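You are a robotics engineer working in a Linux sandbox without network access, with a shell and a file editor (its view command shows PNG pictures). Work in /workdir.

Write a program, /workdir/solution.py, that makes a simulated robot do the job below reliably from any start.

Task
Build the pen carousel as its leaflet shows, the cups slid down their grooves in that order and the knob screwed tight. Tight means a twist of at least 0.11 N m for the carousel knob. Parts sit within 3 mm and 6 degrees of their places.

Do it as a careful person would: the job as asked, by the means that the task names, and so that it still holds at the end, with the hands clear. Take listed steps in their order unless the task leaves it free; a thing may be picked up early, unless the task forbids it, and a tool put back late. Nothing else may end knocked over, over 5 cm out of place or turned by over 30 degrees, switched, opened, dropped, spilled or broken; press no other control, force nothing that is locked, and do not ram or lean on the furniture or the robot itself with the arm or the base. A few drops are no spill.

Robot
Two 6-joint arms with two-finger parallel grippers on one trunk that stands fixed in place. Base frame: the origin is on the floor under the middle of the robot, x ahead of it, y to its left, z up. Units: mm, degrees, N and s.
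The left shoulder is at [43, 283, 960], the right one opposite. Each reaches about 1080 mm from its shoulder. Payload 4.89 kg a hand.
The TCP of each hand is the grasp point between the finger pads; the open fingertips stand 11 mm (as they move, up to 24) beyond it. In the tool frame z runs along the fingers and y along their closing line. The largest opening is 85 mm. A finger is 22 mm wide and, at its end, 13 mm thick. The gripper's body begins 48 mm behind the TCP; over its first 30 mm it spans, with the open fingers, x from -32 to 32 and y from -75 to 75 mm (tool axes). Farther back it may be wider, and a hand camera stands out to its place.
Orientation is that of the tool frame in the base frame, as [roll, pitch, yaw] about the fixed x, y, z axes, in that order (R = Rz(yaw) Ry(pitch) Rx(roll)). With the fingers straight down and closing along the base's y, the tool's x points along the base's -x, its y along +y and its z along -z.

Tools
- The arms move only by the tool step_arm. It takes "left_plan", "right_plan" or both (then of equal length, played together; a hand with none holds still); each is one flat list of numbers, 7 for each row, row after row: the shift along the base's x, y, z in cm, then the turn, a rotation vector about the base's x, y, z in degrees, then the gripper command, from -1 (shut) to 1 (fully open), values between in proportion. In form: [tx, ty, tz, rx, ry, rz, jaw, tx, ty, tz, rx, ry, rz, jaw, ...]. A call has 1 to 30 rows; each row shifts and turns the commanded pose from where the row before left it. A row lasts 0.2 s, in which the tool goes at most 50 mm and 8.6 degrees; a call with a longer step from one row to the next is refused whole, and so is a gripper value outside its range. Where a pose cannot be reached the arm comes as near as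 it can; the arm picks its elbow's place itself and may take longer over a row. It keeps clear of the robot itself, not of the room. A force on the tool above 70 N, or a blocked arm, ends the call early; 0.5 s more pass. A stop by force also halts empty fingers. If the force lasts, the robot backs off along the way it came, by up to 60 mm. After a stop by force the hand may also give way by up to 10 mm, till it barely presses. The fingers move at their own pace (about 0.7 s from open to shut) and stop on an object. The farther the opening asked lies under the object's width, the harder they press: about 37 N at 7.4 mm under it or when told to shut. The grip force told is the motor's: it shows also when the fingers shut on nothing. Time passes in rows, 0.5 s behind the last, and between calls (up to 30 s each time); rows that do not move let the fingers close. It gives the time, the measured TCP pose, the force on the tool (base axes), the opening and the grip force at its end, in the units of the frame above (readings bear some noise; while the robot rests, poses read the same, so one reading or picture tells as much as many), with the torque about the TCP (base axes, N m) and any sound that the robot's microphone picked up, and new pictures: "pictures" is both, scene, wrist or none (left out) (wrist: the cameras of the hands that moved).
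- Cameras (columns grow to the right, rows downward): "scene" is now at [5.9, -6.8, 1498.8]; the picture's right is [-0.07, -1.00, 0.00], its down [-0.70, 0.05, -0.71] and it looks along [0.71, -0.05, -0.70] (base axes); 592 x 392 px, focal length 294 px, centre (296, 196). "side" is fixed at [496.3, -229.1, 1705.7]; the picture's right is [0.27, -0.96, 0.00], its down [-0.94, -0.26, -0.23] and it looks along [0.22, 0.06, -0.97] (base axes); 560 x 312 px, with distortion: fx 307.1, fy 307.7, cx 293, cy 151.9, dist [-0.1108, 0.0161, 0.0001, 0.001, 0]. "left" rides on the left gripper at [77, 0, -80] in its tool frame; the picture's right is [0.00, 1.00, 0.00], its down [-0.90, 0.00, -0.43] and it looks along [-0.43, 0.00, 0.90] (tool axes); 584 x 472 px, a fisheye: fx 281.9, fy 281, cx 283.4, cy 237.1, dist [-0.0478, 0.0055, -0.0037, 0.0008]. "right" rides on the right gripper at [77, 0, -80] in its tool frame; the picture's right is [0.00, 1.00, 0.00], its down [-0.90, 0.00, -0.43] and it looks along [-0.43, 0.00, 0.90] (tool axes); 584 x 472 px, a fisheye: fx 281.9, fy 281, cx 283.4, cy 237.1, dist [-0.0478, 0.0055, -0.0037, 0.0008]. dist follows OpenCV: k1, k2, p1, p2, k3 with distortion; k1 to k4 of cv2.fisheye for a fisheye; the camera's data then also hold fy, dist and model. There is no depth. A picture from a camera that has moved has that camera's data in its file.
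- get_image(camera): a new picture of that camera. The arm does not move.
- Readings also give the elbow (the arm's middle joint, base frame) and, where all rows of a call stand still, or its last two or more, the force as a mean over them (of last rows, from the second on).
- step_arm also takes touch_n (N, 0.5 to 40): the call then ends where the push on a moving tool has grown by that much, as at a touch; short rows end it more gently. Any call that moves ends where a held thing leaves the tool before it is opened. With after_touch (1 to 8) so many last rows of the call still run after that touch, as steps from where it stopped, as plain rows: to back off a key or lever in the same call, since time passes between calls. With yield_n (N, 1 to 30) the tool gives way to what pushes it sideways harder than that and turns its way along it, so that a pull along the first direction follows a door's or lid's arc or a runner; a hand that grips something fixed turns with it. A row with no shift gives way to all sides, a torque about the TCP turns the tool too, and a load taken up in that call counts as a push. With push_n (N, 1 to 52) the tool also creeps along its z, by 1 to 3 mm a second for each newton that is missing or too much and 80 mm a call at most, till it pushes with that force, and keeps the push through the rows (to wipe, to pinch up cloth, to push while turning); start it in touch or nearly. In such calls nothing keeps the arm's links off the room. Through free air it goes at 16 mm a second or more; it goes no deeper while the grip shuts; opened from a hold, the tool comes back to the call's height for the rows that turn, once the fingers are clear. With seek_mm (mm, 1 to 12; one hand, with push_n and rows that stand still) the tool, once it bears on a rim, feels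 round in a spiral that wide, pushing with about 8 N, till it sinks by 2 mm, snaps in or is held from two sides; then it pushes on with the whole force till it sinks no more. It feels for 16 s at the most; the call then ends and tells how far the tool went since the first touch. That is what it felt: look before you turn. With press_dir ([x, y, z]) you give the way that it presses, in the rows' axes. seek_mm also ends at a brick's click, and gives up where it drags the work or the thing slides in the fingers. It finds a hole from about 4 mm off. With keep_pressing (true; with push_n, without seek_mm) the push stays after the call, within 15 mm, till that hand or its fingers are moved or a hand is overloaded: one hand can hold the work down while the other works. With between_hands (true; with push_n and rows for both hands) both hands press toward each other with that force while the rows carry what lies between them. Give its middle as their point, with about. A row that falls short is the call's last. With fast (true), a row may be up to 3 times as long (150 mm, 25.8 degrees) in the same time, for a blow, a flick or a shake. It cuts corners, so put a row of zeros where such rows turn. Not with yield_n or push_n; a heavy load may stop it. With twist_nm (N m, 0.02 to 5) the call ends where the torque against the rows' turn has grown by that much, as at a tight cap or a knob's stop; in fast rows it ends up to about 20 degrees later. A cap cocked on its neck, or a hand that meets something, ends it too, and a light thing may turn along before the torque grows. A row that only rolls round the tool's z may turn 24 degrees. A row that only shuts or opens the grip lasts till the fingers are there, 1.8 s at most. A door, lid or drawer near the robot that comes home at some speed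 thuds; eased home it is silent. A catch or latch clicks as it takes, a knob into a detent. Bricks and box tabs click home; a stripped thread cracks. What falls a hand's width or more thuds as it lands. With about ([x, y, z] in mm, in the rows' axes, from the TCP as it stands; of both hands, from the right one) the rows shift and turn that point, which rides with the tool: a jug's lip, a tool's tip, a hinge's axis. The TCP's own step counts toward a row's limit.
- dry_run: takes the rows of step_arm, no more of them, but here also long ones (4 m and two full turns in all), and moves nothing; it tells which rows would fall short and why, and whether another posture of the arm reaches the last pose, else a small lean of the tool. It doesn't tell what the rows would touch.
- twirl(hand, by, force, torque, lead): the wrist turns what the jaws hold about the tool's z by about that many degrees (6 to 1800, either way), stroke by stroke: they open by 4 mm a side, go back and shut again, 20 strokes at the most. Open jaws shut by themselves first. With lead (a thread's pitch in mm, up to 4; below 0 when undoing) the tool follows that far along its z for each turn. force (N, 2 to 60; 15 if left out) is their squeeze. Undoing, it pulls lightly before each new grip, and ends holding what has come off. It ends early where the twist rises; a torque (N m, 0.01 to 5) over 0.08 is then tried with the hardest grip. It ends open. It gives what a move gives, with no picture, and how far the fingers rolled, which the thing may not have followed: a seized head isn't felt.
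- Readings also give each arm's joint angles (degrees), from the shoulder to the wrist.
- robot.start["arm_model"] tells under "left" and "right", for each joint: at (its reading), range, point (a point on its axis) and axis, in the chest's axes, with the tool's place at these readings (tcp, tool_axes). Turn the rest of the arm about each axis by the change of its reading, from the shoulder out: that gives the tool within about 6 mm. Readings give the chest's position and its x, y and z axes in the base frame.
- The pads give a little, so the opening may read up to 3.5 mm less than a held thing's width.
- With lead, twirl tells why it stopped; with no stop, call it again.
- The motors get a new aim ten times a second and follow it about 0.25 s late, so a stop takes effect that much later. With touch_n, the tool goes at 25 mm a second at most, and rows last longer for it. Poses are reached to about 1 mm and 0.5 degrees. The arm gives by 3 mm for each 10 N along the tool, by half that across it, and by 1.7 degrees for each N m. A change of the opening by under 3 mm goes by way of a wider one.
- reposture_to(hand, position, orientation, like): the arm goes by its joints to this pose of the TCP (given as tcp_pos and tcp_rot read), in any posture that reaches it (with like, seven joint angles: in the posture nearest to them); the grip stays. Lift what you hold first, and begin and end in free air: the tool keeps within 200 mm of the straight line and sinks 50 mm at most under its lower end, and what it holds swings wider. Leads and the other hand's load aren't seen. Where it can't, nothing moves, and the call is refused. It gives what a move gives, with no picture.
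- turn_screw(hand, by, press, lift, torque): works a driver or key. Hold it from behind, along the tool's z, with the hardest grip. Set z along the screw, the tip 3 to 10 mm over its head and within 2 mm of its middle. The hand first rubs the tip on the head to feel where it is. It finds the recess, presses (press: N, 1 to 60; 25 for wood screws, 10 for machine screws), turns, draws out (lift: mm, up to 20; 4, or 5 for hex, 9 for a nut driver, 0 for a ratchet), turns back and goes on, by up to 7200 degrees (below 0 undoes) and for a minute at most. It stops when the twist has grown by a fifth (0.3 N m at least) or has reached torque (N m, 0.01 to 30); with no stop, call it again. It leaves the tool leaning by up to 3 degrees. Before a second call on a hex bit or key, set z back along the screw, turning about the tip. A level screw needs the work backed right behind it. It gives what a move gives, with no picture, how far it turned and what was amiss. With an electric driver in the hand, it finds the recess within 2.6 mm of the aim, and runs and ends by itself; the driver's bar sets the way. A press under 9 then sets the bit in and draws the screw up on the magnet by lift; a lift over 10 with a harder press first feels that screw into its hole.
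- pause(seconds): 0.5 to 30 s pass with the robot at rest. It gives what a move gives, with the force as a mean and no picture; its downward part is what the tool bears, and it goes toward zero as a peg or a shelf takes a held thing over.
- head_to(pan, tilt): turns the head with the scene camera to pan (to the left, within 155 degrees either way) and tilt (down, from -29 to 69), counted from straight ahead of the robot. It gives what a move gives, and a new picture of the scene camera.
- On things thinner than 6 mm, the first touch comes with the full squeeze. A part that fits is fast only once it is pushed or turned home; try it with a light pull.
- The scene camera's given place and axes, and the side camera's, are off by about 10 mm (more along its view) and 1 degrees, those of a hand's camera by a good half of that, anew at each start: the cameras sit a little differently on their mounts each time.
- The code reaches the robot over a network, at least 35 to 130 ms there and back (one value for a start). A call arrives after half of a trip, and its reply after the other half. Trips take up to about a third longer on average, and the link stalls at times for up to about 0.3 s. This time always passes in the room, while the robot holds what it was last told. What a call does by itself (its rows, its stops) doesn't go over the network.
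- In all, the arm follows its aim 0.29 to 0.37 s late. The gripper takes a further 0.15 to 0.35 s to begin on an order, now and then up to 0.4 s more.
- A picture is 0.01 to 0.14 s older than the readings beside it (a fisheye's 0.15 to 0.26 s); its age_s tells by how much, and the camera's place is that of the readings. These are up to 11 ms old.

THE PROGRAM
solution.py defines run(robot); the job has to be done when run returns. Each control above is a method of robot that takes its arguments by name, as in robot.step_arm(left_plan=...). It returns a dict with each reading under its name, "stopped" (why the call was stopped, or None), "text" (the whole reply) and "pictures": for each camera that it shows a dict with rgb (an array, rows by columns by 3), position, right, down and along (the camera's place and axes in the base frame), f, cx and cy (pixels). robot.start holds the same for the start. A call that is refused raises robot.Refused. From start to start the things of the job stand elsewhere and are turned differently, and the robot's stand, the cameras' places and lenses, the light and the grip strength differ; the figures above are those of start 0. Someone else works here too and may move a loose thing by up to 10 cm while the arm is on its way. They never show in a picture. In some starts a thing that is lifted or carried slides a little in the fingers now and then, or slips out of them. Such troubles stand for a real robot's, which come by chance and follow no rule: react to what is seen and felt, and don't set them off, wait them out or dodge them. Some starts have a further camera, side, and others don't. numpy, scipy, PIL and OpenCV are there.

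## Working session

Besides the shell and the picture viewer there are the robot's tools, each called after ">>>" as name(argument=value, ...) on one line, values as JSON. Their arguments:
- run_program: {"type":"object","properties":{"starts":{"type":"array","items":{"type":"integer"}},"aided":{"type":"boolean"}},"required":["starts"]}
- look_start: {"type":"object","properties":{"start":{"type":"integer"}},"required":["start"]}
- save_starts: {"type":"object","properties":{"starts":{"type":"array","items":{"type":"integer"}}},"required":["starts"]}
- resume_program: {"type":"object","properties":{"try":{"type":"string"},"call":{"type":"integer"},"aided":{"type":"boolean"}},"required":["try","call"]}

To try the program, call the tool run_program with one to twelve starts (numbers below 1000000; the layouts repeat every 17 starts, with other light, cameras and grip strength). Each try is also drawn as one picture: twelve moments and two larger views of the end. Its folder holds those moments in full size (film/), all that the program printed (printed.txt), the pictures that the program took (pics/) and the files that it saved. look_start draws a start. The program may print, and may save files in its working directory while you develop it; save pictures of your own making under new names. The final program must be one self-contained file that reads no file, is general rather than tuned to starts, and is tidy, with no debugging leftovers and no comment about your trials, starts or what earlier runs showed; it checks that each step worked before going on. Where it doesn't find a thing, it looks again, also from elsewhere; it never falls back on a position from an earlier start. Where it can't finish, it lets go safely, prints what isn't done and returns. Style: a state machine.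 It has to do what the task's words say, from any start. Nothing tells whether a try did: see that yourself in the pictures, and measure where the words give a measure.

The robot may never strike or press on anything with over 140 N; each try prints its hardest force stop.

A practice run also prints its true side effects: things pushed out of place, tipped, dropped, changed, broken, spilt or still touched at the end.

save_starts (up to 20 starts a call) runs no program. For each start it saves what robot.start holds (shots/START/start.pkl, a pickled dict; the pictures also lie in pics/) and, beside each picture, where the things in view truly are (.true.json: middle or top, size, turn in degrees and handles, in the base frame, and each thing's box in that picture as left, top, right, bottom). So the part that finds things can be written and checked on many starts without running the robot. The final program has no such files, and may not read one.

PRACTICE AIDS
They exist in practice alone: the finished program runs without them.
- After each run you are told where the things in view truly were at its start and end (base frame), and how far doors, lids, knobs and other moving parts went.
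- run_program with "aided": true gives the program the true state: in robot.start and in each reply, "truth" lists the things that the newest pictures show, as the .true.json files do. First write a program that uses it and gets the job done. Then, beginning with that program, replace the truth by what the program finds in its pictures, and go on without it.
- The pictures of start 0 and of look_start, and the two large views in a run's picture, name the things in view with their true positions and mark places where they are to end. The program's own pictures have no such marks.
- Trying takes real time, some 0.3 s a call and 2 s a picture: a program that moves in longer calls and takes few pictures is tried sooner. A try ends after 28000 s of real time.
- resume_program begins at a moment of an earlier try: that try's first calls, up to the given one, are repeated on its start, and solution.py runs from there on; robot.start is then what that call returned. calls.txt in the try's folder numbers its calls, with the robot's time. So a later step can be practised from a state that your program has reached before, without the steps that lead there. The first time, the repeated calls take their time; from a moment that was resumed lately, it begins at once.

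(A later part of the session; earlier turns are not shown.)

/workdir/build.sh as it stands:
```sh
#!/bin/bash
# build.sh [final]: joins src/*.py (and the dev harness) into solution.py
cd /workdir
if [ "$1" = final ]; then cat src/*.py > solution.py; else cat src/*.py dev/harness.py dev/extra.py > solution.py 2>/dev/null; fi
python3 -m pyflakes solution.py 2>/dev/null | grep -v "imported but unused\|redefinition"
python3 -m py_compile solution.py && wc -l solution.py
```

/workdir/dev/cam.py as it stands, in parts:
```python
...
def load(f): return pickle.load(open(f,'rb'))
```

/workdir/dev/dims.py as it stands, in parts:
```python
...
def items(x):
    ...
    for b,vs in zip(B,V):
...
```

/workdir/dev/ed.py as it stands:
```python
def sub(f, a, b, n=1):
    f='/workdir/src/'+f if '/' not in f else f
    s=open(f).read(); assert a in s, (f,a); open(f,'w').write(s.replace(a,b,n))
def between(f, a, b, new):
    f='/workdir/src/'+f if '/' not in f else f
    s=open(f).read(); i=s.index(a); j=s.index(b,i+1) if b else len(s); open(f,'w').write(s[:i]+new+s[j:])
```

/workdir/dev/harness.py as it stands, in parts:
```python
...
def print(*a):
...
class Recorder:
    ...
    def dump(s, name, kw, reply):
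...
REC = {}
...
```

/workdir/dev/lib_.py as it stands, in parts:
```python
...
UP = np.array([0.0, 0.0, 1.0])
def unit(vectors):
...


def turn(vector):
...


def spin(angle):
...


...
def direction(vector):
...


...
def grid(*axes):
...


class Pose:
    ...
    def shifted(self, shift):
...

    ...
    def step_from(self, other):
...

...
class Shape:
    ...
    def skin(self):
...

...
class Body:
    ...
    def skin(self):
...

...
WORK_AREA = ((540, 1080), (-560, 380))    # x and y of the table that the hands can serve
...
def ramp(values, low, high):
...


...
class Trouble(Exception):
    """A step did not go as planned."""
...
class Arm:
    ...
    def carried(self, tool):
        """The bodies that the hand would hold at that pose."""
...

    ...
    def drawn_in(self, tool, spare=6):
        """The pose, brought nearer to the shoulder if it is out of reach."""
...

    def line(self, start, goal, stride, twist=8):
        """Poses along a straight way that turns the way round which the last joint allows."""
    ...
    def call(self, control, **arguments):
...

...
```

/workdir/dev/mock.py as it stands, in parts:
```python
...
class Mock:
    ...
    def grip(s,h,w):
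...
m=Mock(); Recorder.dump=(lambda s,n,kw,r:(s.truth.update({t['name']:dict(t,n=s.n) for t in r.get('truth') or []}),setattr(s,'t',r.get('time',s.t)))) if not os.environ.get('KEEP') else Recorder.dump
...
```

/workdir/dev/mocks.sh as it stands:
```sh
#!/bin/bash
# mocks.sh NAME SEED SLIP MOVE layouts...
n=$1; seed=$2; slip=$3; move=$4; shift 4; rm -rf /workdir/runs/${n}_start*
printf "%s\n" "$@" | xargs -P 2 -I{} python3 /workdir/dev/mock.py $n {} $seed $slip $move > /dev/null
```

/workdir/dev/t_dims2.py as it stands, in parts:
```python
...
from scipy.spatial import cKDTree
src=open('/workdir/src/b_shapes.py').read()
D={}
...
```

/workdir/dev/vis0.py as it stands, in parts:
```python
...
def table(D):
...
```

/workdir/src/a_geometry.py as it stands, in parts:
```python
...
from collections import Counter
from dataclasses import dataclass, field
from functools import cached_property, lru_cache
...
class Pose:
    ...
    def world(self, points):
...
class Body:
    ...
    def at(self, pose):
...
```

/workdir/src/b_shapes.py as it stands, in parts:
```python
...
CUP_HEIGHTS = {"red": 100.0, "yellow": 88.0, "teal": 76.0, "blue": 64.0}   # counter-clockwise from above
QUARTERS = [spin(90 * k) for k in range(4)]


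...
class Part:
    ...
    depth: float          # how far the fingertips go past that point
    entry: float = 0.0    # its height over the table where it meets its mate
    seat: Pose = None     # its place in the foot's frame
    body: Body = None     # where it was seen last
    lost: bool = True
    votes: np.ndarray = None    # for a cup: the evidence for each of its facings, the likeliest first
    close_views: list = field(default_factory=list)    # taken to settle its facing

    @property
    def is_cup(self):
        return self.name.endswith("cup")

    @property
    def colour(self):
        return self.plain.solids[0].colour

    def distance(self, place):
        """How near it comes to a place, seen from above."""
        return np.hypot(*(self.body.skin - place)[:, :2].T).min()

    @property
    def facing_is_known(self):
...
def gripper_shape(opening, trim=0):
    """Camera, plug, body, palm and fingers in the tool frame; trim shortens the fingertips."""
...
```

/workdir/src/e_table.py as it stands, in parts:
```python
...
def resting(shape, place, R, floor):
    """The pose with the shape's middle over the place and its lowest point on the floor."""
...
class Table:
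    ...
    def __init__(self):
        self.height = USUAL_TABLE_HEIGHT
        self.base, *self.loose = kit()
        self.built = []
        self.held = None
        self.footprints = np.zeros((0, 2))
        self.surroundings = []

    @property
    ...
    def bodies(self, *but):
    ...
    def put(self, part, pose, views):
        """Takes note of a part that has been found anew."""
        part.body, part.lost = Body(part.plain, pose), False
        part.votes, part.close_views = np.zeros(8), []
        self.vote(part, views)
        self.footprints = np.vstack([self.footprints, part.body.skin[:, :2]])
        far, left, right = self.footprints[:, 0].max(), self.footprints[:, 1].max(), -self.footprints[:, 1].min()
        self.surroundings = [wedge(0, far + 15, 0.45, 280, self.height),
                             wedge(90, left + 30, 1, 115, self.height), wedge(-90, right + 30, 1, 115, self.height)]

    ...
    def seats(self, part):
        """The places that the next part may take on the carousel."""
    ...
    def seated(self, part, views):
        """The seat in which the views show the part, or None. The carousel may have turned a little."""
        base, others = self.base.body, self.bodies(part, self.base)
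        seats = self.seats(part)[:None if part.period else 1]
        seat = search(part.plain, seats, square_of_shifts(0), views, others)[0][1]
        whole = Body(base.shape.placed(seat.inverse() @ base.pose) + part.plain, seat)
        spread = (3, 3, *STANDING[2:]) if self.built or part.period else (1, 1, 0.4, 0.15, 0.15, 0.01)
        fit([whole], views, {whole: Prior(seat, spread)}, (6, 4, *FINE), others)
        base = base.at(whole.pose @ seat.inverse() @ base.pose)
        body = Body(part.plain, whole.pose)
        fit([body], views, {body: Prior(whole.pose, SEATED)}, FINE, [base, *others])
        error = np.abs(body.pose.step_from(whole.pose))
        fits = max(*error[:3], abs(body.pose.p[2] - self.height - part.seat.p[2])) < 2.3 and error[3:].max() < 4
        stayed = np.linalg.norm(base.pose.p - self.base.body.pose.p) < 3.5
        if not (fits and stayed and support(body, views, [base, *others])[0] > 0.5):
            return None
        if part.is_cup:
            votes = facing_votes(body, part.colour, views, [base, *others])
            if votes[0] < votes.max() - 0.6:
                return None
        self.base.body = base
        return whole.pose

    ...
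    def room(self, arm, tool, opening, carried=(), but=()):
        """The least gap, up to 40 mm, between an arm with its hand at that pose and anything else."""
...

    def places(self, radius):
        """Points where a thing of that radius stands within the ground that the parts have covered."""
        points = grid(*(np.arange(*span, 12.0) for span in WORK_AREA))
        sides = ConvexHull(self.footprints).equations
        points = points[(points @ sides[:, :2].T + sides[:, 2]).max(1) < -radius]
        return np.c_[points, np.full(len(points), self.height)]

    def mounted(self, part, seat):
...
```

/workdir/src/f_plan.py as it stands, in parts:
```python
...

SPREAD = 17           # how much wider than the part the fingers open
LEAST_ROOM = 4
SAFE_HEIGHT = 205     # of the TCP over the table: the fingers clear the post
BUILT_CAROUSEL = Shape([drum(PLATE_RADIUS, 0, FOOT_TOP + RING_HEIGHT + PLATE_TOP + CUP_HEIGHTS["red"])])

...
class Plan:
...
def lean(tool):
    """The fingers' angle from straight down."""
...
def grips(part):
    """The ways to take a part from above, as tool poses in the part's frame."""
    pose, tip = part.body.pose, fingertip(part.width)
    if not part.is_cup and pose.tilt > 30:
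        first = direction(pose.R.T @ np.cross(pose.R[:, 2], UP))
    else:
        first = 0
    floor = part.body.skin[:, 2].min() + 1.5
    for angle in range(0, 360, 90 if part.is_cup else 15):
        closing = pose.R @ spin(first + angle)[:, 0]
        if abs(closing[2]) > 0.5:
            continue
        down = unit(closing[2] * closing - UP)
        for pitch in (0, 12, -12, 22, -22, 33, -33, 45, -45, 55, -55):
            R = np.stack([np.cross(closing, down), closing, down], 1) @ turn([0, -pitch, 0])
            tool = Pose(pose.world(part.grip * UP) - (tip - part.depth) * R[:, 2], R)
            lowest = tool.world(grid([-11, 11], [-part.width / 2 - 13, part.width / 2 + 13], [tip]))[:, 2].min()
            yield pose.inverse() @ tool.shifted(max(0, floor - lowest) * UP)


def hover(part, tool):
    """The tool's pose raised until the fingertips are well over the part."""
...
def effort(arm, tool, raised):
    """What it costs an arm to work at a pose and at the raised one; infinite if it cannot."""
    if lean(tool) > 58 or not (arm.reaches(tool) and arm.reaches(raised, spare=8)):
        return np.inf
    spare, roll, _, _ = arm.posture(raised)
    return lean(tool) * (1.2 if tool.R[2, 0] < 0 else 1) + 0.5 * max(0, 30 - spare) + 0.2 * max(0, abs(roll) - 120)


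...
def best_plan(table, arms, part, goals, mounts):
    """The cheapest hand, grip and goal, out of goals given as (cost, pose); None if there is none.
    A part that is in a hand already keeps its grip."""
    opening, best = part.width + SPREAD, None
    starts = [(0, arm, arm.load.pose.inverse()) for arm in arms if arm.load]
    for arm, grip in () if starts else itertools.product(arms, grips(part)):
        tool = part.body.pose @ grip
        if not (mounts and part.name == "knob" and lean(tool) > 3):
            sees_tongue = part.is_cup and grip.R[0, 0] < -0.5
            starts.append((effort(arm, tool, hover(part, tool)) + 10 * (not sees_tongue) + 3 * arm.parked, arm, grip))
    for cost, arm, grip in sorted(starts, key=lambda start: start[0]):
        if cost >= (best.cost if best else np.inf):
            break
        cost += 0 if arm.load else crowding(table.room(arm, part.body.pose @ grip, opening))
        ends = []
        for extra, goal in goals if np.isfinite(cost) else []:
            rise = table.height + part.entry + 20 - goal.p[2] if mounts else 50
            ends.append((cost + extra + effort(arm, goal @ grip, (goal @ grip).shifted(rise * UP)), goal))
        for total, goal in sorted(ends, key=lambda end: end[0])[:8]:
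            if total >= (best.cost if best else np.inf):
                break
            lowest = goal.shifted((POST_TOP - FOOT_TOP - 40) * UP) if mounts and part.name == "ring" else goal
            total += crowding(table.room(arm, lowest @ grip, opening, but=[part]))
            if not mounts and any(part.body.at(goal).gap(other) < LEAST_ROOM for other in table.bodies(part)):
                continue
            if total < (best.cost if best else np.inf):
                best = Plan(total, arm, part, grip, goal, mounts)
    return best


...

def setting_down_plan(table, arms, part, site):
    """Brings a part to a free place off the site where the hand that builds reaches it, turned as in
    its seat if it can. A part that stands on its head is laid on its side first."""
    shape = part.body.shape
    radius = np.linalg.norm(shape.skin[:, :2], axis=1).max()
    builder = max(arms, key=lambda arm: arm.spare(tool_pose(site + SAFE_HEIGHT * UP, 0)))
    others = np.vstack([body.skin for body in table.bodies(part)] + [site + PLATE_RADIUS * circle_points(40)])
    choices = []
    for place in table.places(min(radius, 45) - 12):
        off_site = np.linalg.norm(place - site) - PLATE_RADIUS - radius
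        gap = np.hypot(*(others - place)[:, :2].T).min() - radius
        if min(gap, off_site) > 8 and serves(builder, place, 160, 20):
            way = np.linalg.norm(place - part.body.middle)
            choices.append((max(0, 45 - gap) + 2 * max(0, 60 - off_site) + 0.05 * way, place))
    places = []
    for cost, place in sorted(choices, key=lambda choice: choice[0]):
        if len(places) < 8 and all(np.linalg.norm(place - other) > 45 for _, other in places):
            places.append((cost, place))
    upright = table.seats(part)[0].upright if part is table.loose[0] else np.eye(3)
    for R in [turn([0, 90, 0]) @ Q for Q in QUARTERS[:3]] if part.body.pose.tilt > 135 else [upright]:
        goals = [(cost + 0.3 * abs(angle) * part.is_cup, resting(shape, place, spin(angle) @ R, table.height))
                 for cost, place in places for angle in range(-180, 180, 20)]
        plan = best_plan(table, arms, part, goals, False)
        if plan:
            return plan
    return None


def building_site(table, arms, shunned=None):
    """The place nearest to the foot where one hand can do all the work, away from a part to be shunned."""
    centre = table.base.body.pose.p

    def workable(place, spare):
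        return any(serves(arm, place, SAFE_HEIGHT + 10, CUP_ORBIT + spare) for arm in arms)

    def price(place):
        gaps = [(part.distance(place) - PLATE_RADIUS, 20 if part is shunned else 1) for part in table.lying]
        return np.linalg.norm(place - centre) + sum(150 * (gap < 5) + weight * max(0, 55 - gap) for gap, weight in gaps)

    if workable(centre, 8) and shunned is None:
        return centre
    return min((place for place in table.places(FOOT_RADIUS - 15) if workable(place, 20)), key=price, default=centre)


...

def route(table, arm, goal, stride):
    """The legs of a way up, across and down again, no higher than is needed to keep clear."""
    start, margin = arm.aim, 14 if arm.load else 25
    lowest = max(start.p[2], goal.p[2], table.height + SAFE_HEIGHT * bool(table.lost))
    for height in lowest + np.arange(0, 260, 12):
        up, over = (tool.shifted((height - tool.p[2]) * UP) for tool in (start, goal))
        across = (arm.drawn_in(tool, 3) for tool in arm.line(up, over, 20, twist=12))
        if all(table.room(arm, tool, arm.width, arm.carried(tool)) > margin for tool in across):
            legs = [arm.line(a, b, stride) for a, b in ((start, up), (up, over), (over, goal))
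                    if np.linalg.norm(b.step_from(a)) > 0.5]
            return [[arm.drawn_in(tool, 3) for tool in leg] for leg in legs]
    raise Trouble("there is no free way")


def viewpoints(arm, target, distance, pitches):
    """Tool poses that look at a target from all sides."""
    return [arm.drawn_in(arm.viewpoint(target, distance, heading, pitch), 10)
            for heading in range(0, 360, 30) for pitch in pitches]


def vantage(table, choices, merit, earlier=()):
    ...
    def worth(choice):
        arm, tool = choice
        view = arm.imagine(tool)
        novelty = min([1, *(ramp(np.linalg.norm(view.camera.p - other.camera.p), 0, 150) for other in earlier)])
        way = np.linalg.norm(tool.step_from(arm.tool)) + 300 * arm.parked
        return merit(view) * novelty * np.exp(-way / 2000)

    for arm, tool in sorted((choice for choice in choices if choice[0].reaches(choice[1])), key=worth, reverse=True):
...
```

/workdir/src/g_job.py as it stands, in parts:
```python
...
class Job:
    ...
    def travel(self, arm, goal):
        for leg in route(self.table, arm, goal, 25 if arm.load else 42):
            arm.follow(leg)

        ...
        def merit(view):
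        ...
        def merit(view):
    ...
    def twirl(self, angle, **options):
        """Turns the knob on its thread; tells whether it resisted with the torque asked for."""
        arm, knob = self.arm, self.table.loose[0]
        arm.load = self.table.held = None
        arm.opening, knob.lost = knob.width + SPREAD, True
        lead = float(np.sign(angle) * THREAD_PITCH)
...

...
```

```bash
cd /workdir && PYTHONPATH=dev python3 - <<'E'
from ed import *
sub('e_table.py','''    def places(self, radius):
        """Points where a thing of that radius stands within the ground that the parts have covered."""
        points = grid(*(np.arange(*span, 12.0) for span in WORK_AREA))
        sides = ConvexHull(self.footprints).equations
        points = points[(points @ sides[:, :2].T + sides[:, 2]).max(1) < -radius]
        return np.c_[points, np.full(len(points), self.height)]
''','''    def inside(self, points):
        """How far the points lie within the ground that the parts have covered."""
        return -(points[..., :2] @ self.ground[:, :2].T + self.ground[:, 2]).max(-1)

    def places(self, radius):
        """Points where a thing of that radius stands on that ground."""
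        points = grid(*(np.arange(*span, 12.0) for span in WORK_AREA), [self.height])
        return points[self.inside(points) > radius]

    def peril(self, body):
        """From 1 upward: how bad it would be if the body fell, onto other things or off the known ground."""
        others = np.vstack([other.skin for other in self.bodies()])
        gap = np.hypot(*(others - body.middle)[:, :2].T).min() - np.hypot(*(body.skin - body.middle)[:, :2].T).max()
        return 1 + 3 * ramp(gap, 30, -10) + 3 * ramp(self.inside(body.middle), 40, -20)
''')
sub('e_table.py','''        self.footprints = np.vstack([self.footprints, part.body.skin[:, :2]])
''','''        self.footprints = np.vstack([self.footprints, part.body.skin[:, :2]])
        self.ground = ConvexHull(self.footprints).equations
''')
sub('e_table.py','''        self.surroundings = []
''','''        self.ground = None       # the sides of the footprints' hull
        self.surroundings = []
''')
sub('e_table.py','''        fits = max(*error[:3], abs(body.pose.p[2] - self.height - part.seat.p[2])) < 2.3 and error[3:].max() < 4
''','''        fits = error[:3].max() < 2.3 and error[3:].max() < 4 and body.pose.p[2] < self.height + part.seat.p[2] + 3.5
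''')
between('f_plan.py','def route(','def viewpoints(','''def lowest_way(table, arm, goal, bend):
    """The poses across to above or below the goal, bent sideways, no higher than is needed to keep clear."""
    start, margin = arm.aim, 14 if arm.load else 25
    aside = bend * np.cross(UP, unit((goal.p - start.p) * [1, 1, 0]))
    lowest = max(start.p[2], 0 if arm.load else goal.p[2], table.height + SAFE_HEIGHT * bool(table.lost))
    for height in lowest + np.arange(0, 330, 12):
        ends = (tool.shifted((height - tool.p[2]) * UP) for tool in (start, goal))
        way = arm.line(*ends, 20 if arm.load else 40)
        way = [arm.drawn_in(tool.shifted(np.sin(angle) * aside), 3)
               for tool, angle in zip(way, np.linspace(0, np.pi, len(way)))]
        if all(table.room(arm, tool, arm.width, arm.carried(tool)) > margin for tool in way[::-1]):
            return way
    return None


def route(table, arm, goal):
    """The legs of a way up, across and on to the goal. A load is kept low and over free ground."""
    def risk(way):
        loads = [load for tool in way for load in arm.carried(tool)]
        length = sum(np.linalg.norm(b.p - a.p) for a, b in zip(way, way[1:]))
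        return length * sum(table.peril(load) * (load.skin[:, 2].min() - table.height + 40) for load in loads)

    span = np.hypot(*(goal.p - arm.aim.p)[:2])
    bends = span * np.array([0, 0.2, -0.2, 0.4, -0.4]) if arm.load and span > 80 else [0]
    ways = [way for bend in bends if (way := lowest_way(table, arm, goal, bend))]
    if not ways:
        raise Trouble("there is no free way")
    way, stride = min(ways, key=risk), 25 if arm.load else 42
    legs = [arm.line(arm.aim, way[0], stride), way, arm.line(way[-1], goal, stride)]
    return [[arm.drawn_in(tool, 3) for tool in leg] for leg in legs if np.linalg.norm(leg[-1].step_from(leg[0])) > 0.5]


''')
sub('g_job.py','route(self.table, arm, goal, 25 if arm.load else 42)','route(self.table, arm, goal)')
sub('f_plan.py','''        return merit(view) * novelty * np.exp(-way / 2000)
''','''        peril = max([1, *(table.peril(load) for load in arm.carried(tool))])
        return merit(view) * novelty * np.exp(-way / 2000) / np.sqrt(peril)
''')
sub('f_plan.py','''        if not (mounts and part.name == "knob" and lean(tool) > 3):
''','''        if not mounts or 180 - grip.tilt < (3 if part.name == "knob" else 25):
''')
sub('f_plan.py','''    if workable(centre, 8) and shunned is None:''','''    if workable(centre, 0 if table.built else 10) and shunned is None:''')
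between('f_plan.py','''    upright = table.seats(part)[0].upright''','def building_site','''    for R in table.poses_toward_upright(part):
        fussy = part.is_cup or R[2, 2] < 0.9
        goals = [(cost + 0.3 * abs(angle) * fussy, resting(shape, place, spin(angle) @ R, table.height))
                 for cost, place in places for angle in range(-180, 180, 20)]
        plan = best_plan(table, arms, part, goals, False)
        if plan:
            return plan
    return None


'''.replace('table.poses_toward_upright(part)','ways_to_rest(table, part)'))
sub('f_plan.py','''def setting_down_plan(table, arms, part, site):
    """Brings a part to a free place off the site where the hand that builds reaches it, turned as in
    its seat if it can. A part that stands on its head is laid on its side first."""''','''def ways_to_rest(table, part):
    """The orientations to set a part down in, best first: as in its seat, else on its side with its
    top toward the robot, from where a hand can stand it up."""
    pose, upright = part.body.pose, table.seats(part)[0].upright if part is table.loose[0] else np.eye(3)
    if pose.tilt > 135:
        return [turn([0, -90, 0]) @ Q for Q in QUARTERS]
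    return [upright] + [spin(180 - direction(pose.R[:, 2])) @ pose.R] * bool(pose.tilt > 45)


def setting_down_plan(table, arms, part, site):
    """Brings a part to a free place off the site, where the hand that builds reaches it."""''')
E
cat > dev/extra_drop.py <<'E'
# forced drops, uniform over the distance that a part is carried
_follow = Arm.follow
DROP = {'rng': np.random.default_rng(), 'left': 5}
def follow(s, poses, **o):
    if s.load is None or o or DROP['left'] <= 0 or REC['job'].table.held.name not in DROP_PARTS: return _follow(s, poses, **o)
    for k in range(1, len(poses)):
        if DROP['rng'].random() < np.linalg.norm(poses[k].p - poses[k - 1].p) / DROP_EVERY and k > 1:
            first = max(0, k - 26)
            if first: _follow(s, poses[:first + 1])
            piece = poses[first:k + 3]; plan = []
            for j, (a, b) in enumerate(zip(piece, piece[1:])):
                d = b.step_from(a); plan += [*(d[:3] / 10), *d[3:], -1 if first + j < k - 2 else min(1, 2 * (s.width + 8) / 85 - 1)]
            print('   DROP', REC['job'].table.held.name, 'from', (poses[k] @ s.load.pose).p.round()); DROP['left'] -= 1
            s.call('step_arm', **{s.name + '_plan': [float(x) for x in plan]}); s.aim = s.tool
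            s.call('step_arm', **{s.name + '_plan': [0, 0, 0, 0, 0, 0, -1] * 2})
            raise Trouble('forced drop')
    return _follow(s, poses, **o)
Arm.follow = follow
E
./build.sh; time FAST=1 dev/mocks.sh f1 1 0.2 0.2 0 3 6 12 14 15; python3 dev/judge.py f1
```

```text
1768 solution.py
== f1_start17 END t=436 calls  RESULT ('FAILED'
   0 MOCK moved foot [669. -97. 730.]
   79 MOCK slide
   149 plan right teal cup mounts=False cost 42 lean 12->12 roll 65->67 from [905. -82. 730.] to [ 889. -101.  730.] cpu 1.3
   209 MOCK blue cup fell 128 to [712.  46. 730.] tilt 0
   209 mate: the held thing left the tool
   226 MOCK blue cup fell 152 to [610.   3. 794.] tilt 180
   226 mate: the held thing left the tool
   230 plan right foot mounts=False cost 23 lean 0->0 roll -105->-100 from [669. -97. 730.] to [ 684. -152.  730.] cpu 3.6
   250 choose: there is no way to handle the blue cup
   305 Not done: the blue cup is not in its place.
   305 RESULT ('FAILED', ['ring', 'turntable', 'red cup', 'yellow cup', 'teal cup'], False, [0, 90, 180, 187])
== f1_start20 END t=287 calls  RESULT ('FAILED'
   0 MOCK moved foot [650. -71. 730.]
   57 MOCK ring fell 171 to [783. -88. 730.] tilt 0
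   57 mate: the held thing left the tool
   62 MOCK moved ring [ 741. -133.  730.]
   62 The ring is not where it was.
   129 MOCK slide
   129 MOCK red cup fell 103 to [811. -68. 830.] tilt 180
   129 carry: the held thing left the tool
   133 plan right teal cup mounts=False cost 16 lean 0->0 roll -19->-8 from [ 851. -153.  730.] to [ 843. -176.  730.] cpu 4.1
   135 MOCK moved teal cup [ 873. -203.  730.]
   135 The teal cup is not where it was.
   139 plan left knob mounts=False cost 86 lean 22->22 roll 92->61 from [850. -27. 730.] to [816.  28. 730.] cpu 4.6
   160 choose: there is no way to handle the red cup
   214 Not done: the red cup is not in its place.
   214 RESULT ('FAILED', ['ring', 'turntable'], False, [0, 264, 8, 250])
== f1_start23 END t=467 calls  RESULT ('FAILED'
   0 plan right foot mounts=False cost 21 lean 0->0 roll -72->-71 from [ 842. -115.  730.] to [ 828. -140.  730.] cpu 1.1
   97 MOCK slide
   155 MOCK yellow cup fell 176 to [771. -29. 730.] tilt 0
   155 mate: the held thing left the tool
   185 plan right teal cup mounts=False cost 29 lean 0->0 roll 109->36 from [ 892. -257.  730.] to [ 802. -365.  730.] cpu 0.9
   213 MOCK slide
   231 MOCK moved blue cup [ 874. -293.  730.]
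   231 The blue cup is not where it was.
   247 MOCK slide
   252 MOCK blue cup fell 160 to [ 709. -127.  755.] tilt 90
   252 mate: the held thing left the tool
   256 plan right foot mounts=False cost 23 lean 0->0 roll 94->-50 from [ 828. -140.  730.] to [ 852. -212.  730.] cpu 1.7
   275 choose: there is no way to handle the blue cup
   330 Not done: the blue cup is not in its place.
   330 RESULT ('FAILED', ['ring', 'turntable', 'red cup', 'yellow cup', 'teal cup'], False, [0, 90, 180, 40])
== f1_start29 END t=1246 calls RESULT ('FAILED'
   0 MOCK moved foot [663. -87. 730.]
   0 plan right knob mounts=False cost 30 lean 0->0 roll -86->-89 from [625.   6. 730.] to [684.  76. 730.] cpu 5.5
   44 MOCK moved knob [698.   4. 730.]
   44 The knob is not where it was.
   49 plan right knob mounts=False cost 29 lean 0->0 roll -119->-103 from [698.   4. 730.] to [696.  76. 730.] cpu 5.9
   104 MOCK turntable fell 104 to [791.   6. 730.] tilt 0
   104 carry: the held thing left the tool
   119 MOCK turntable fell 104 to [810. -40. 730.] tilt 0
   119 carry: the held thing left the tool
   132 MOCK slide
   132 MOCK turntable fell 168 to [762.  72. 730.] tilt 0
   132 carry: the held thing left the tool
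   146 MOCK slide
   179 MOCK red cup fell 152 to [822.  -9. 755.] tilt 90
   179 mate: the held thing left the tool
   183 plan right red cup mounts=False cost 22 lean 0->0 roll 78->-17 from [822.  -9. 755.] to [890. -56. 761.] cpu 0.9
   536 MOCK slide
   544 plan right red cup mounts=False cost 22 lean 0->0 roll -17->-17 from [890. -56. 755.] to [890. -56. 761.] cpu 1.0
   825 MOCK slide
   833 plan right red cup mounts=False cost 22 lean 0->0 roll -17->-17 from [891. -56. 755.] to [890. -56. 761.] cpu 0.9
   998 Not done: the red cup is not in its place.
   998 RESULT ('FAILED', ['ring', 'turntable'], False, [0, 273, 258, 344])
== f1_start31 END t=273 calls  RESULT ('FAILED'
   44 MOCK moved ring [617. 164. 730.]
   44 The ring is not where it was.
   84 MOCK turntable fell 44 to [591. -64. 730.] tilt 0
   84 carry: the held thing left the tool
   129 MOCK red cup fell 152 to [833.  24. 830.] tilt 180
   129 mate: the held thing left the tool
   133 plan right foot mounts=False cost 23 lean 0->0 roll -91->-90 from [743. -62. 730.] to [696. -80. 730.] cpu 3.1
   155 choose: there is no way to handle the red cup
   210 Not done: the red cup is not in its place.
   210 RESULT ('FAILED', ['ring', 'turntable'], False, [0, 11, 167, 321])
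== f1_start32 END t=301 calls  RESULT ('FAILED'
   0 MOCK moved ring [669. -29. 730.]
   0 plan right teal cup mounts=False cost 17 lean 0->0 roll 25->-0 from [ 783. -184.  730.] to [ 843. -284.  730.] cpu 1.3
   61 plan right foot mounts=False cost 46 lean 12->12 roll -114->92 from [889. -59. 730.] to [ 816. -116.  730.] cpu 1.5
   82 MOCK moved ring [ 679. -112.  730.]
   82 The ring is not where it was.
   138 plan right red cup mounts=False cost 112 lean 12->12 roll -151->11 from [ 989. -199.  730.] to [674. -35. 730.] cpu 1.6
   150 MOCK red cup fell 104 to [ 936. -198.  830.] tilt 180
   150 carry: the held thing left the tool
   154 plan right foot mounts=False cost 23 lean 0->0 roll -99->-99 from [ 816. -116.  730.] to [ 780. -128.  730.] cpu 2.1
   173 choose: there is no way to handle the red cup
   231 Not done: the red cup is not in its place.
   231 RESULT ('FAILED', ['ring', 'turntable'], False, [0, 202, 133, 241])
real	3m43.366s
user	6m8.197s
sys	0m3.965s
```

```bash
cd /workdir && cat >> dev/harness.py <<'E'
import copy
_next_plan = next_plan
def next_plan(table, arms):
    out = _next_plan(table, arms)
    if out[1] is None or not out[1].mounts:
        bare = [copy.copy(a) for a in arms]
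        for a in bare: a.robot = None; a.lens = dict(a.lens, rgb=a.lens['rgb'][..., :0]); a.readings = {k: v for k, v in a.readings.items() if k != 'pictures'}
        keep = [(p, p.close_views) for p in table.parts + table.built]
        for p, _ in keep: p.close_views = []
        try:
            pickle.dump((table, bare), open('plan_%d.pkl' % REC['r'].n, 'wb'))
        except Exception as e: print('no dump', e)
        for p, v in keep: p.close_views = v
    return out
E
cat > dev/replan.py <<'E'
"""replan.py RUN_DIR N [script]: replays next_plan on a dumped state"""
import sys, glob, pickle, time
exec(''.join(open(f).read() for f in sorted(glob.glob('/workdir/src/*.py'))))
np.set_printoptions(precision=1, suppress=True, linewidth=200)
class U(pickle.Unpickler):
    def find_class(s, m, n): return globals()[n] if n in globals() and not m.startswith(('numpy','builtins','copyreg')) else super().find_class(m, n)
def load(d, n): return U(open(f'/workdir/runs/{d}/plan_{n}.pkl', 'rb')).load()
def show(p):
    if not p: return print(None)
    a = p.part.body.pose @ p.grip; b = p.goal @ p.grip
    print(p.arm.name, p.part.name, p.mounts, 'cost %.0f lean %.0f->%.0f' % (p.cost, lean(a), lean(b)), p.part.body.pose.p, 'tilt %.0f' % p.part.body.pose.tilt, '->', p.goal.p, 'tilt %.0f' % p.goal.tilt, 'dir %.0f' % direction(p.goal.R[:, 2]))
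if __name__ == '__main__':
    table, arms = load(*sys.argv[1:3])
    if len(sys.argv) > 3: exec(open(sys.argv[3]).read())
    else:
        t = time.time(); part, plan = next_plan(table, arms); print(part.name, end=' '); show(plan); print('%.1f s' % (time.time() - t))
E
./build.sh; FAST=1 dev/mocks.sh f1 1 0.2 0.2 6 0; ls runs/f1_start23 | head -20
cat > /tmp/s2.py <<'E'
part=table.loose[0]; print(part.body.pose.p, part.body.pose.R, table.base.body.pose.p)
for arm in arms:
  for g in grips(part):
    t=part.body.pose@g; e=effort(arm,t,hover(part,t))
    hand=Body(gripper_shape(round(part.width+SPREAD),trim=5),t)
    if e<60: print(arm.name,round(lean(t)),round(e),round(table.room(arm,t,part.width+SPREAD),1),round(hand.gap(part.body),1),round(hand.skin[:,2].min()-730,1))
E
python3 dev/replan.py f1_start23 275 /tmp/s2.py
```

```text
1782 solution.py
log.pkl
plan_187.pkl
plan_258.pkl
plan_277.pkl
plan_281.pkl
plan_285.pkl
plan_289.pkl
plan_293.pkl
plan_296.pkl
plan_299.pkl
plan_302.pkl
plan_305.pkl
plan_308.pkl
plan_311.pkl
plan_314.pkl
plan_317.pkl
plan_320.pkl
plan_323.pkl
plan_326.pkl
plan_329.pklTraceback (most recent call last):
  File "/workdir/dev/replan.py", line 13, in <module>
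    table, arms = load(*sys.argv[1:3])
                  ~~~~^^^^^^^^^^^^^^^^
  File "/workdir/dev/replan.py", line 7, in load
    def load(d, n): return U(open(f'/workdir/runs/{d}/plan_{n}.pkl', 'rb')).load()
                             ~~~~^^^^^^^^^^^^^^^^^^^^^^^^^^^^^^^^^^^^^^^^^
FileNotFoundError: [Errno 2] No such file or directory: '/workdir/runs/f1_start23/plan_275.pkl'
```

```bash
cd /workdir && python3 dev/replan.py f1_start23 277 /tmp/s2.py
```

```text
[ 708.6 -127.3  754.8] [[-1.  -0.  -0.2]
 [-0.2 -0.   1. ]
 [-0.   1.   0. ]] [ 851.9 -211.9  730. ]
left 0 2 2.6 2.6 22.9
left 12 17 2.6 2.6 20.6
left 12 13 2.6 2.6 20.6
left 22 30 2.6 2.6 18.9
left 22 23 2.6 2.6 18.9
left 33 34 2.6 2.6 17.2
left 45 46 -6.5 2.6 15.6
left 55 57 -47.5 2.6 14.7
left 0 0 2.6 2.6 22.9
left 12 14 2.6 2.6 20.6
left 12 12 2.6 2.6 20.6
left 22 26 2.6 2.6 18.9
left 22 22 2.6 2.6 18.9
left 33 40 2.6 2.6 17.2
left 45 54 -6.5 2.6 13.8
right 0 0 2.6 2.6 22.9
right 12 14 2.6 2.6 20.6
right 12 12 2.6 2.6 20.6
right 22 26 2.6 2.6 18.9
right 22 22 2.6 2.6 18.9
right 33 40 2.6 2.6 17.2
right 33 33 2.6 2.6 17.2
right 45 54 -0.7 -0.7 13.8
right 45 45 2.6 2.6 15.6
right 55 55 2.6 2.6 14.7
right 0 0 2.6 2.6 22.9
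right 12 14 2.6 2.6 20.6
right 12 12 2.6 2.6 20.6
right 22 26 2.6 2.6 18.9
right 22 22 2.6 2.6 18.9
right 33 40 2.6 2.6 17.2
right 33 33 2.6 2.6 17.2
right 45 54 2.6 2.6 13.8
right 45 45 -0.7 -0.7 15.6
right 55 55 -4.7 -4.7 14.7
```

```bash
cd /workdir && PYTHONPATH=dev python3 - <<'E'
from ed import *
import re,glob
for f in glob.glob('src/*.py'):
    s=open(f).read()
    s=s.replace('part.width + SPREAD','part.opening').replace('knob.width + SPREAD','knob.opening')
    open(f,'w').write(s)
sub('a_geometry.py','import dataclass, field','import dataclass, field, replace')
sub('f_plan.py','SPREAD = 17           # how much wider than the part the fingers open\n','')
sub('b_shapes.py','QUARTERS = [spin(90 * k) for k in range(4)]','QUARTERS = [spin(90 * k) for k in range(4)]\nSPREAD = 17    # how much wider than a part the fingers open')
sub('b_shapes.py','''    def distance(self, place):''','''    @property
    def opening(self):
        """A cup that has tumbled may have to be taken across its tongue."""
        return self.width + SPREAD + 6 * (self.is_cup and self.body.pose.tilt > 30)

    def distance(self, place):''')
sub('f_plan.py','''    floor = part.body.skin[:, 2].min() + 1.5
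''','''    point = pose.world((part.depth if part.is_cup and pose.tilt > 135 else part.grip) * UP)
    floor = part.body.skin[:, 2].min() + 1.5
''')
sub('f_plan.py','Pose(pose.world(part.grip * UP) - (tip','Pose(point - (tip')
sub('f_plan.py','''    opening, best = part.opening, None
''','''    opening, best, least = part.opening, None, min((extra for extra, _ in goals), default=0)
''')
sub('f_plan.py','ends.append((cost + extra + effort(','ends.append((cost + extra - least + effort(')
sub('f_plan.py','key=lambda end: end[0])[:8]:','key=lambda end: end[0])[:24]:')
sub('f_plan.py','''        if cost >= (best.cost if best else np.inf):
            break
''','''        if cost >= (best.cost - 4 if best else np.inf):
            break
''')
sub('f_plan.py','return [turn([0, -90, 0]) @ Q for Q in QUARTERS]','return [turn([0, -90, 0]) @ spin(angle) for angle in (180, 0, 90, 270)]')
sub('f_plan.py','''def setting_down_plan(''','''def can_be_stood_up(table, arms, part, pose):
    """Whether a part that lay in this pose could be taken by a grip that also suits it upright."""
    moved = replace(part, body=part.body.at(pose))
    tools = [pose @ grip for grip in grips(moved) if lean(grip) < MOST_LEAN]
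    return any(effort(arm, tool, hover(moved, tool)) < MOST_LEAN + 10
               and table.room(arm, tool, moved.opening, but=[part]) > LEAST_ROOM + 3
               for tool in tools for arm in arms)


def setting_down_plan(''')
sub('f_plan.py','''        fussy = part.is_cup or R[2, 2] < 0.9
        goals = [(cost + 0.3 * abs(angle) * fussy, resting(shape, place, spin(angle) @ R, table.height))
                 for cost, place in places for angle in range(-180, 180, 20)]
''','''        goals = [(cost + 0.3 * abs(angle) * part.is_cup, resting(shape, place, spin(angle) @ R, table.height))
                 for cost, place in places for angle in range(-180, 180, 20)]
        goals = [goal for goal in goals if R[2, 2] > 0.9 or can_be_stood_up(table, arms, part, goal[1])]
''')
sub('f_plan.py','if lean(tool) > 58 or','if lean(tool) > MOST_LEAN or')
sub('f_plan.py','LEAST_ROOM = 4\n','LEAST_ROOM = 4\nMOST_LEAN = 58\n')
sub('f_plan.py','180 - grip.tilt < (3 if','lean(grip) < (3 if')
E
./build.sh; for a in "f1_start23 277" "f1_start23 258" "f1_start23 187" "f1_start17 $(ls runs/f1_start17 | grep plan_ | sed -n 2p | tr -dc 0-9)"; do python3 dev/replan.py $a; done
```

```text
1798 solution.py
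blue cup right blue cup False cost 124 lean 55->35 [ 708.6 -127.3  754.8] tilt 90 -> [709.5 -89.4 730. ] tilt 0 dir 0
1.1 s
blue cup right blue cup False cost 129 lean 33->57 [ 708.6 -127.3  754.8] tilt 90 -> [ 765.4 -309.5  730. ] tilt 0 dir 0
1.4 s
teal cup right teal cup False cost 22 lean 0->0 [ 892.2 -257.1  730. ] tilt 0 -> [ 802.5 -365.4  730. ] tilt 0 dir 0
0.6 s
blue cup right blue cup False cost 117 lean 55->35 [610.1   3.3 794. ] tilt 180 -> [656.   76.  760.9] tilt 90 dir 180
5.2 s
```

```bash
cd /workdir && time FAST=1 dev/mocks.sh f1 1 0.2 0.2 0 3 6 12 14 15; python3 dev/judge.py f1 | grep -v "MOCK slide\|left the tool\|is not where"
```

```text
== f1_start17 END t=715 calls  RESULT ok
   0 MOCK moved foot [669. -97. 730.]
   149 plan right teal cup mounts=False cost 39 lean 12->12 roll 65->67 from [905. -82. 730.] to [ 889. -101.  730.] cpu 1.0
   209 MOCK blue cup fell 128 to [712.  46. 730.] tilt 0
   226 MOCK blue cup fell 152 to [610.   3. 794.] tilt 180
   230 plan right blue cup mounts=False cost 117 lean 55->35 roll 30->159 from [610.   3. 794.] to [656.  76. 761.] cpu 6.5
   297 MOCK moved knob [696. 140. 730.]
== f1_start20 END t=688 calls  RESULT ok
   0 MOCK moved foot [650. -71. 730.]
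   57 MOCK ring fell 171 to [783. -88. 730.] tilt 0
   62 MOCK moved ring [ 741. -133.  730.]
   129 MOCK red cup fell 103 to [811. -68. 830.] tilt 180
   133 plan left red cup mounts=False cost 133 lean 33->57 roll 23->42 from [811. -68. 830.] to [781. 131. 755.] cpu 4.3
   135 MOCK moved red cup [901. -42. 830.]
   142 plan left red cup mounts=False cost 118 lean 33->57 roll 7->26 from [901. -42. 830.] to [746. 132. 755.] cpu 2.5
   161 plan left red cup mounts=False cost 107 lean 33->57 roll -115->78 from [746. 132. 755.] to [710. 102. 730.] cpu 0.5
== f1_start23 END t=787 calls  RESULT ok
   0 plan right foot mounts=False cost 21 lean 0->0 roll -72->-71 from [ 842. -115.  730.] to [ 828. -140.  730.] cpu 1.2
   155 MOCK yellow cup fell 176 to [771. -29. 730.] tilt 0
   185 plan right teal cup mounts=False cost 22 lean 0->0 roll 109->36 from [ 892. -257.  730.] to [ 802. -365.  730.] cpu 0.7
   231 MOCK moved blue cup [ 874. -293.  730.]
   252 MOCK blue cup fell 160 to [ 709. -127.  755.] tilt 90
   256 plan right blue cup mounts=False cost 129 lean 33->57 roll -111->-29 from [ 709. -127.  755.] to [ 765. -310.  730.] cpu 1.0
   266 MOCK blue cup fell 27 to [ 707. -176.  755.] tilt 90
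   270 plan right blue cup mounts=False cost 110 lean 45->45 roll 38->-123 from [ 707. -176.  755.] to [ 730. -298.  730.] cpu 1.4
   316 MOCK moved knob [851. 136. 730.]
   322 plan left knob mounts=False cost 28 lean 0->0 roll 38->74 from [851. 136. 730.] to [780. 100. 730.] cpu 2.7
== f1_start29 END t=767 calls  RESULT ok
   0 MOCK moved foot [663. -87. 730.]
   0 plan right knob mounts=False cost 25 lean 0->0 roll -86->-89 from [625.   6. 730.] to [684.  76. 730.] cpu 2.7
   44 MOCK moved knob [698.   4. 730.]
   49 plan right knob mounts=False cost 25 lean 0->0 roll -119->-103 from [698.   4. 730.] to [696.  76. 730.] cpu 2.8
   104 MOCK turntable fell 104 to [791.   6. 730.] tilt 0
   119 MOCK turntable fell 104 to [810. -40. 730.] tilt 0
   132 MOCK turntable fell 168 to [762.  72. 730.] tilt 0
   179 MOCK red cup fell 152 to [822.  -9. 755.] tilt 90
   183 plan right red cup mounts=False cost 15 lean 0->0 roll 78->-20 from [822.  -9. 755.] to [878.  -8. 761.] cpu 2.7
   203 plan left red cup mounts=False cost 120 lean 33->57 roll 22->-143 from [878.  -8. 755.] to [813.  39. 730.] cpu 0.6
   278 MOCK moved teal cup [ 898. -141.  730.]
== f1_start31 END t=722 calls  RESULT ok
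   44 MOCK moved ring [617. 164. 730.]
   84 MOCK turntable fell 44 to [591. -64. 730.] tilt 0
   129 MOCK red cup fell 152 to [833.  24. 830.] tilt 180
   133 plan left red cup mounts=False cost 132 lean 33->57 roll -41->6 from [833.  24. 830.] to [662. 139. 755.] cpu 6.7
   147 MOCK red cup fell 45 to [605. 145. 830.] tilt 180
   152 plan left red cup mounts=False cost 101 lean 33->57 roll 115->5 from [605. 145. 830.] to [650. 148. 755.] cpu 2.3
   171 plan right red cup mounts=False cost 110 lean 55->35 roll 145->-36 from [650. 148. 755.] to [603. 148. 730.] cpu 0.7
   255 MOCK teal cup fell 20 to [ 806. -186.  730.] tilt 0
== f1_start32 END t=922 calls  RESULT ok
   0 MOCK moved ring [669. -29. 730.]
   0 plan right teal cup mounts=False cost 11 lean 0->0 roll 25->-0 from [ 783. -184.  730.] to [ 843. -284.  730.] cpu 0.5
   61 plan right foot mounts=False cost 46 lean 12->12 roll -114->92 from [889. -59. 730.] to [ 816. -116.  730.] cpu 0.7
   82 MOCK moved ring [ 679. -112.  730.]
   138 plan right red cup mounts=False cost 65 lean 12->12 roll -151->11 from [ 989. -199.  730.] to [674. -35. 730.] cpu 0.7
   150 MOCK red cup fell 104 to [ 936. -198.  830.] tilt 180
   154 plan right red cup mounts=False cost 148 lean 33->57 roll 43->70 from [ 936. -198.  830.] to [647.  11. 761.] cpu 5.1
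   183 MOCK red cup fell 68 to [695. -18. 830.] tilt 180
   186 plan right red cup mounts=False cost 142 lean 33->57 roll -129->70 from [695. -18. 830.] to [647.  11. 755.] cpu 2.9
   196 MOCK red cup fell 98 to [702. -65. 830.] tilt 180
   202 plan right red cup mounts=False cost 138 lean 55->35 roll -22->-63 from [702. -65. 830.] to [697. -75. 755.] cpu 3.0
   273 MOCK yellow cup fell 84 to [769. -15. 755.] tilt 90
   278 plan right yellow cup mounts=False cost 105 lean 55->35 roll 135->8 from [769. -15. 755.] to [711.  30. 730.] cpu 0.6
   358 MOCK blue cup fell 85 to [ 784. -270.  730.] tilt 0
   379 MOCK blue cup fell 123 to [ 688. -193.  755.] tilt 90
   384 plan right blue cup mounts=False cost 123 lean 33->57 roll 11->103 from [ 688. -193.  755.] to [ 657. -214.  730.] cpu 0.6
real	2m22.564s
user	4m11.852s
sys	0m2.446s
```

```bash
cd /workdir && PYTHONPATH=dev python3 - <<'E'
from ed import *
sub('f_plan.py','''    return lean(tool) * (1.2 if tool.R[2, 0] < 0 else 1) + 0.5 * max(0, 30 - spare) + 0.2 * max(0, abs(roll) - 120)''','''    leaning = lean(tool) * (1.2 if tool.R[2, 0] < 0 else 1) + max(0, lean(tool) - 46)
    return leaning + 0.5 * max(0, 30 - spare) + 0.2 * max(0, abs(roll) - 120)''')
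E
(cat dev/extra_drop.py; echo "DROP_EVERY = 650; DROP_PARTS = set(TRUE_NAMES) - {'foot'}") > dev/extra.py; ./build.sh; FAST=1 dev/mocks.sh f1 2 0 0 4 7; python3 dev/judge.py f1 | grep -v "MOCK slide\|left the tool\|is not where"
```

```text
1818 solution.py
== f1_start38 END t=768 calls  RESULT ok
   103 DROP red cup from [ 745. -195.  834.]
   103 MOCK red cup fell 104 to [ 704. -281.  755.] tilt 90
   103 carry: forced drop
   108 plan right red cup mounts=False cost 15 lean 0->0 roll -86->-5 from [ 704. -281.  755.] to [ 710. -239.  755.] cpu 2.2
   208 DROP teal cup from [834. -25. 810.]
   208 MOCK teal cup fell 80 to [881. -61. 755.] tilt 90
   208 carry: forced drop
   213 plan right foot mounts=False cost 23 lean 0->0 roll -119->96 from [709. -62. 730.] to [ 696. -140.  730.] cpu 2.7
   232 plan left teal cup mounts=False cost 129 lean 45->45 roll -8->89 from [881. -61. 755.] to [855. -45. 730.] cpu 0.4
   244 DROP teal cup from [850.  -8. 761.]
   244 MOCK teal cup fell 22 to [849. -23. 806.] tilt 180
   244 carry: forced drop
   249 plan left teal cup mounts=False cost 130 lean 45->45 roll 25->24 from [849. -23. 806.] to [720.  53. 761.] cpu 3.5
   261 DROP teal cup from [720.  53. 786.]
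   261 MOCK teal cup fell 67 to [658.  56. 755.] tilt 90
   261 MOCK COLLISION hand-teal cup [717.  51. 800.]
   261 carry: forced drop
   267 plan right teal cup mounts=False cost 139 lean 45->45 roll -53->86 from [658.  56. 755.] to [735.  40. 730.] cpu 0.7
   279 DROP teal cup from [721.   8. 760.]
   279 MOCK teal cup fell 21 to [717.  15. 730.] tilt 0
   279 carry: forced drop
== f1_start41 END t=767 calls  RESULT ok
   57 DROP ring from [752. -89. 946.]
   57 MOCK ring fell 216 to [ 820. -241.  730.] tilt 0
   57 mate: forced drop
   67 DROP ring from [ 820. -241.  735.]
   67 take: forced drop
   158 DROP yellow cup from [ 721. -216.  737.]
   158 MOCK yellow cup fell 3 to [ 720. -217.  730.] tilt 0
   158 take: forced drop
   162 plan right yellow cup mounts=False cost 2 lean 0->0 roll -15->132 from [ 721. -216.  730.] to [ 742. -258.  730.] cpu 0.3
   180 DROP yellow cup from [821.  37. 822.]
   180 MOCK yellow cup fell 92 to [860. -49. 755.] tilt 90
   180 carry: forced drop
   185 plan left yellow cup mounts=False cost 120 lean 45->45 roll -88->38 from [860. -49. 755.] to [778. 102. 730.] cpu 0.4
   244 DROP teal cup from [ 865. -198.  750.]
   244 MOCK teal cup fell 20 to [ 890. -221.  755.] tilt 90
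   244 carry: forced drop
   249 plan right teal cup mounts=False cost 27 lean 0->0 roll -63->-6 from [ 890. -221.  755.] to [ 914. -197.  755.] cpu 1.8
```

```bash
cd /workdir && PYTHONPATH=dev python3 - <<'E'
from ed import *
sub('e_table.py','''        """From 1 upward: how bad it would be if the body fell, onto other things or off the known ground."""''','''        """From 1 upward: how bad a fall would be, from that height, onto other things or off the known ground."""''')
sub('e_table.py','''        return 1 + 3 * ramp(gap, 30, -10) + 3 * ramp(self.inside(body.middle), 40, -20)''','''        fall = max(0, body.skin[:, 2].min() - self.height)
        return (1 + fall / 40) * (1 + 3 * ramp(gap, 30, -10) + 3 * ramp(self.inside(body.middle), 40, -20))''')
sub('f_plan.py','''        loads = [load for tool in way for load in arm.carried(tool)]
        length = sum(np.linalg.norm(b.p - a.p) for a, b in zip(way, way[1:]))
        return length * sum(table.peril(load) * (load.skin[:, 2].min() - table.height + 40) for load in loads)
''','''        return sum(np.linalg.norm(b.p - a.p) * table.peril(load)
                   for a, b in zip(way, way[1:]) for load in arm.carried(b))
''')
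E
./build.sh; FAST=1 dev/mocks.sh f1 3 0 0 1 2; python3 dev/judge.py f1 | grep "==\|Error\|error"
```

```text
1818 solution.py
== f1_start52 END t=825 calls  RESULT ok
== f1_start53 END t=639 calls  RESULT ok
```

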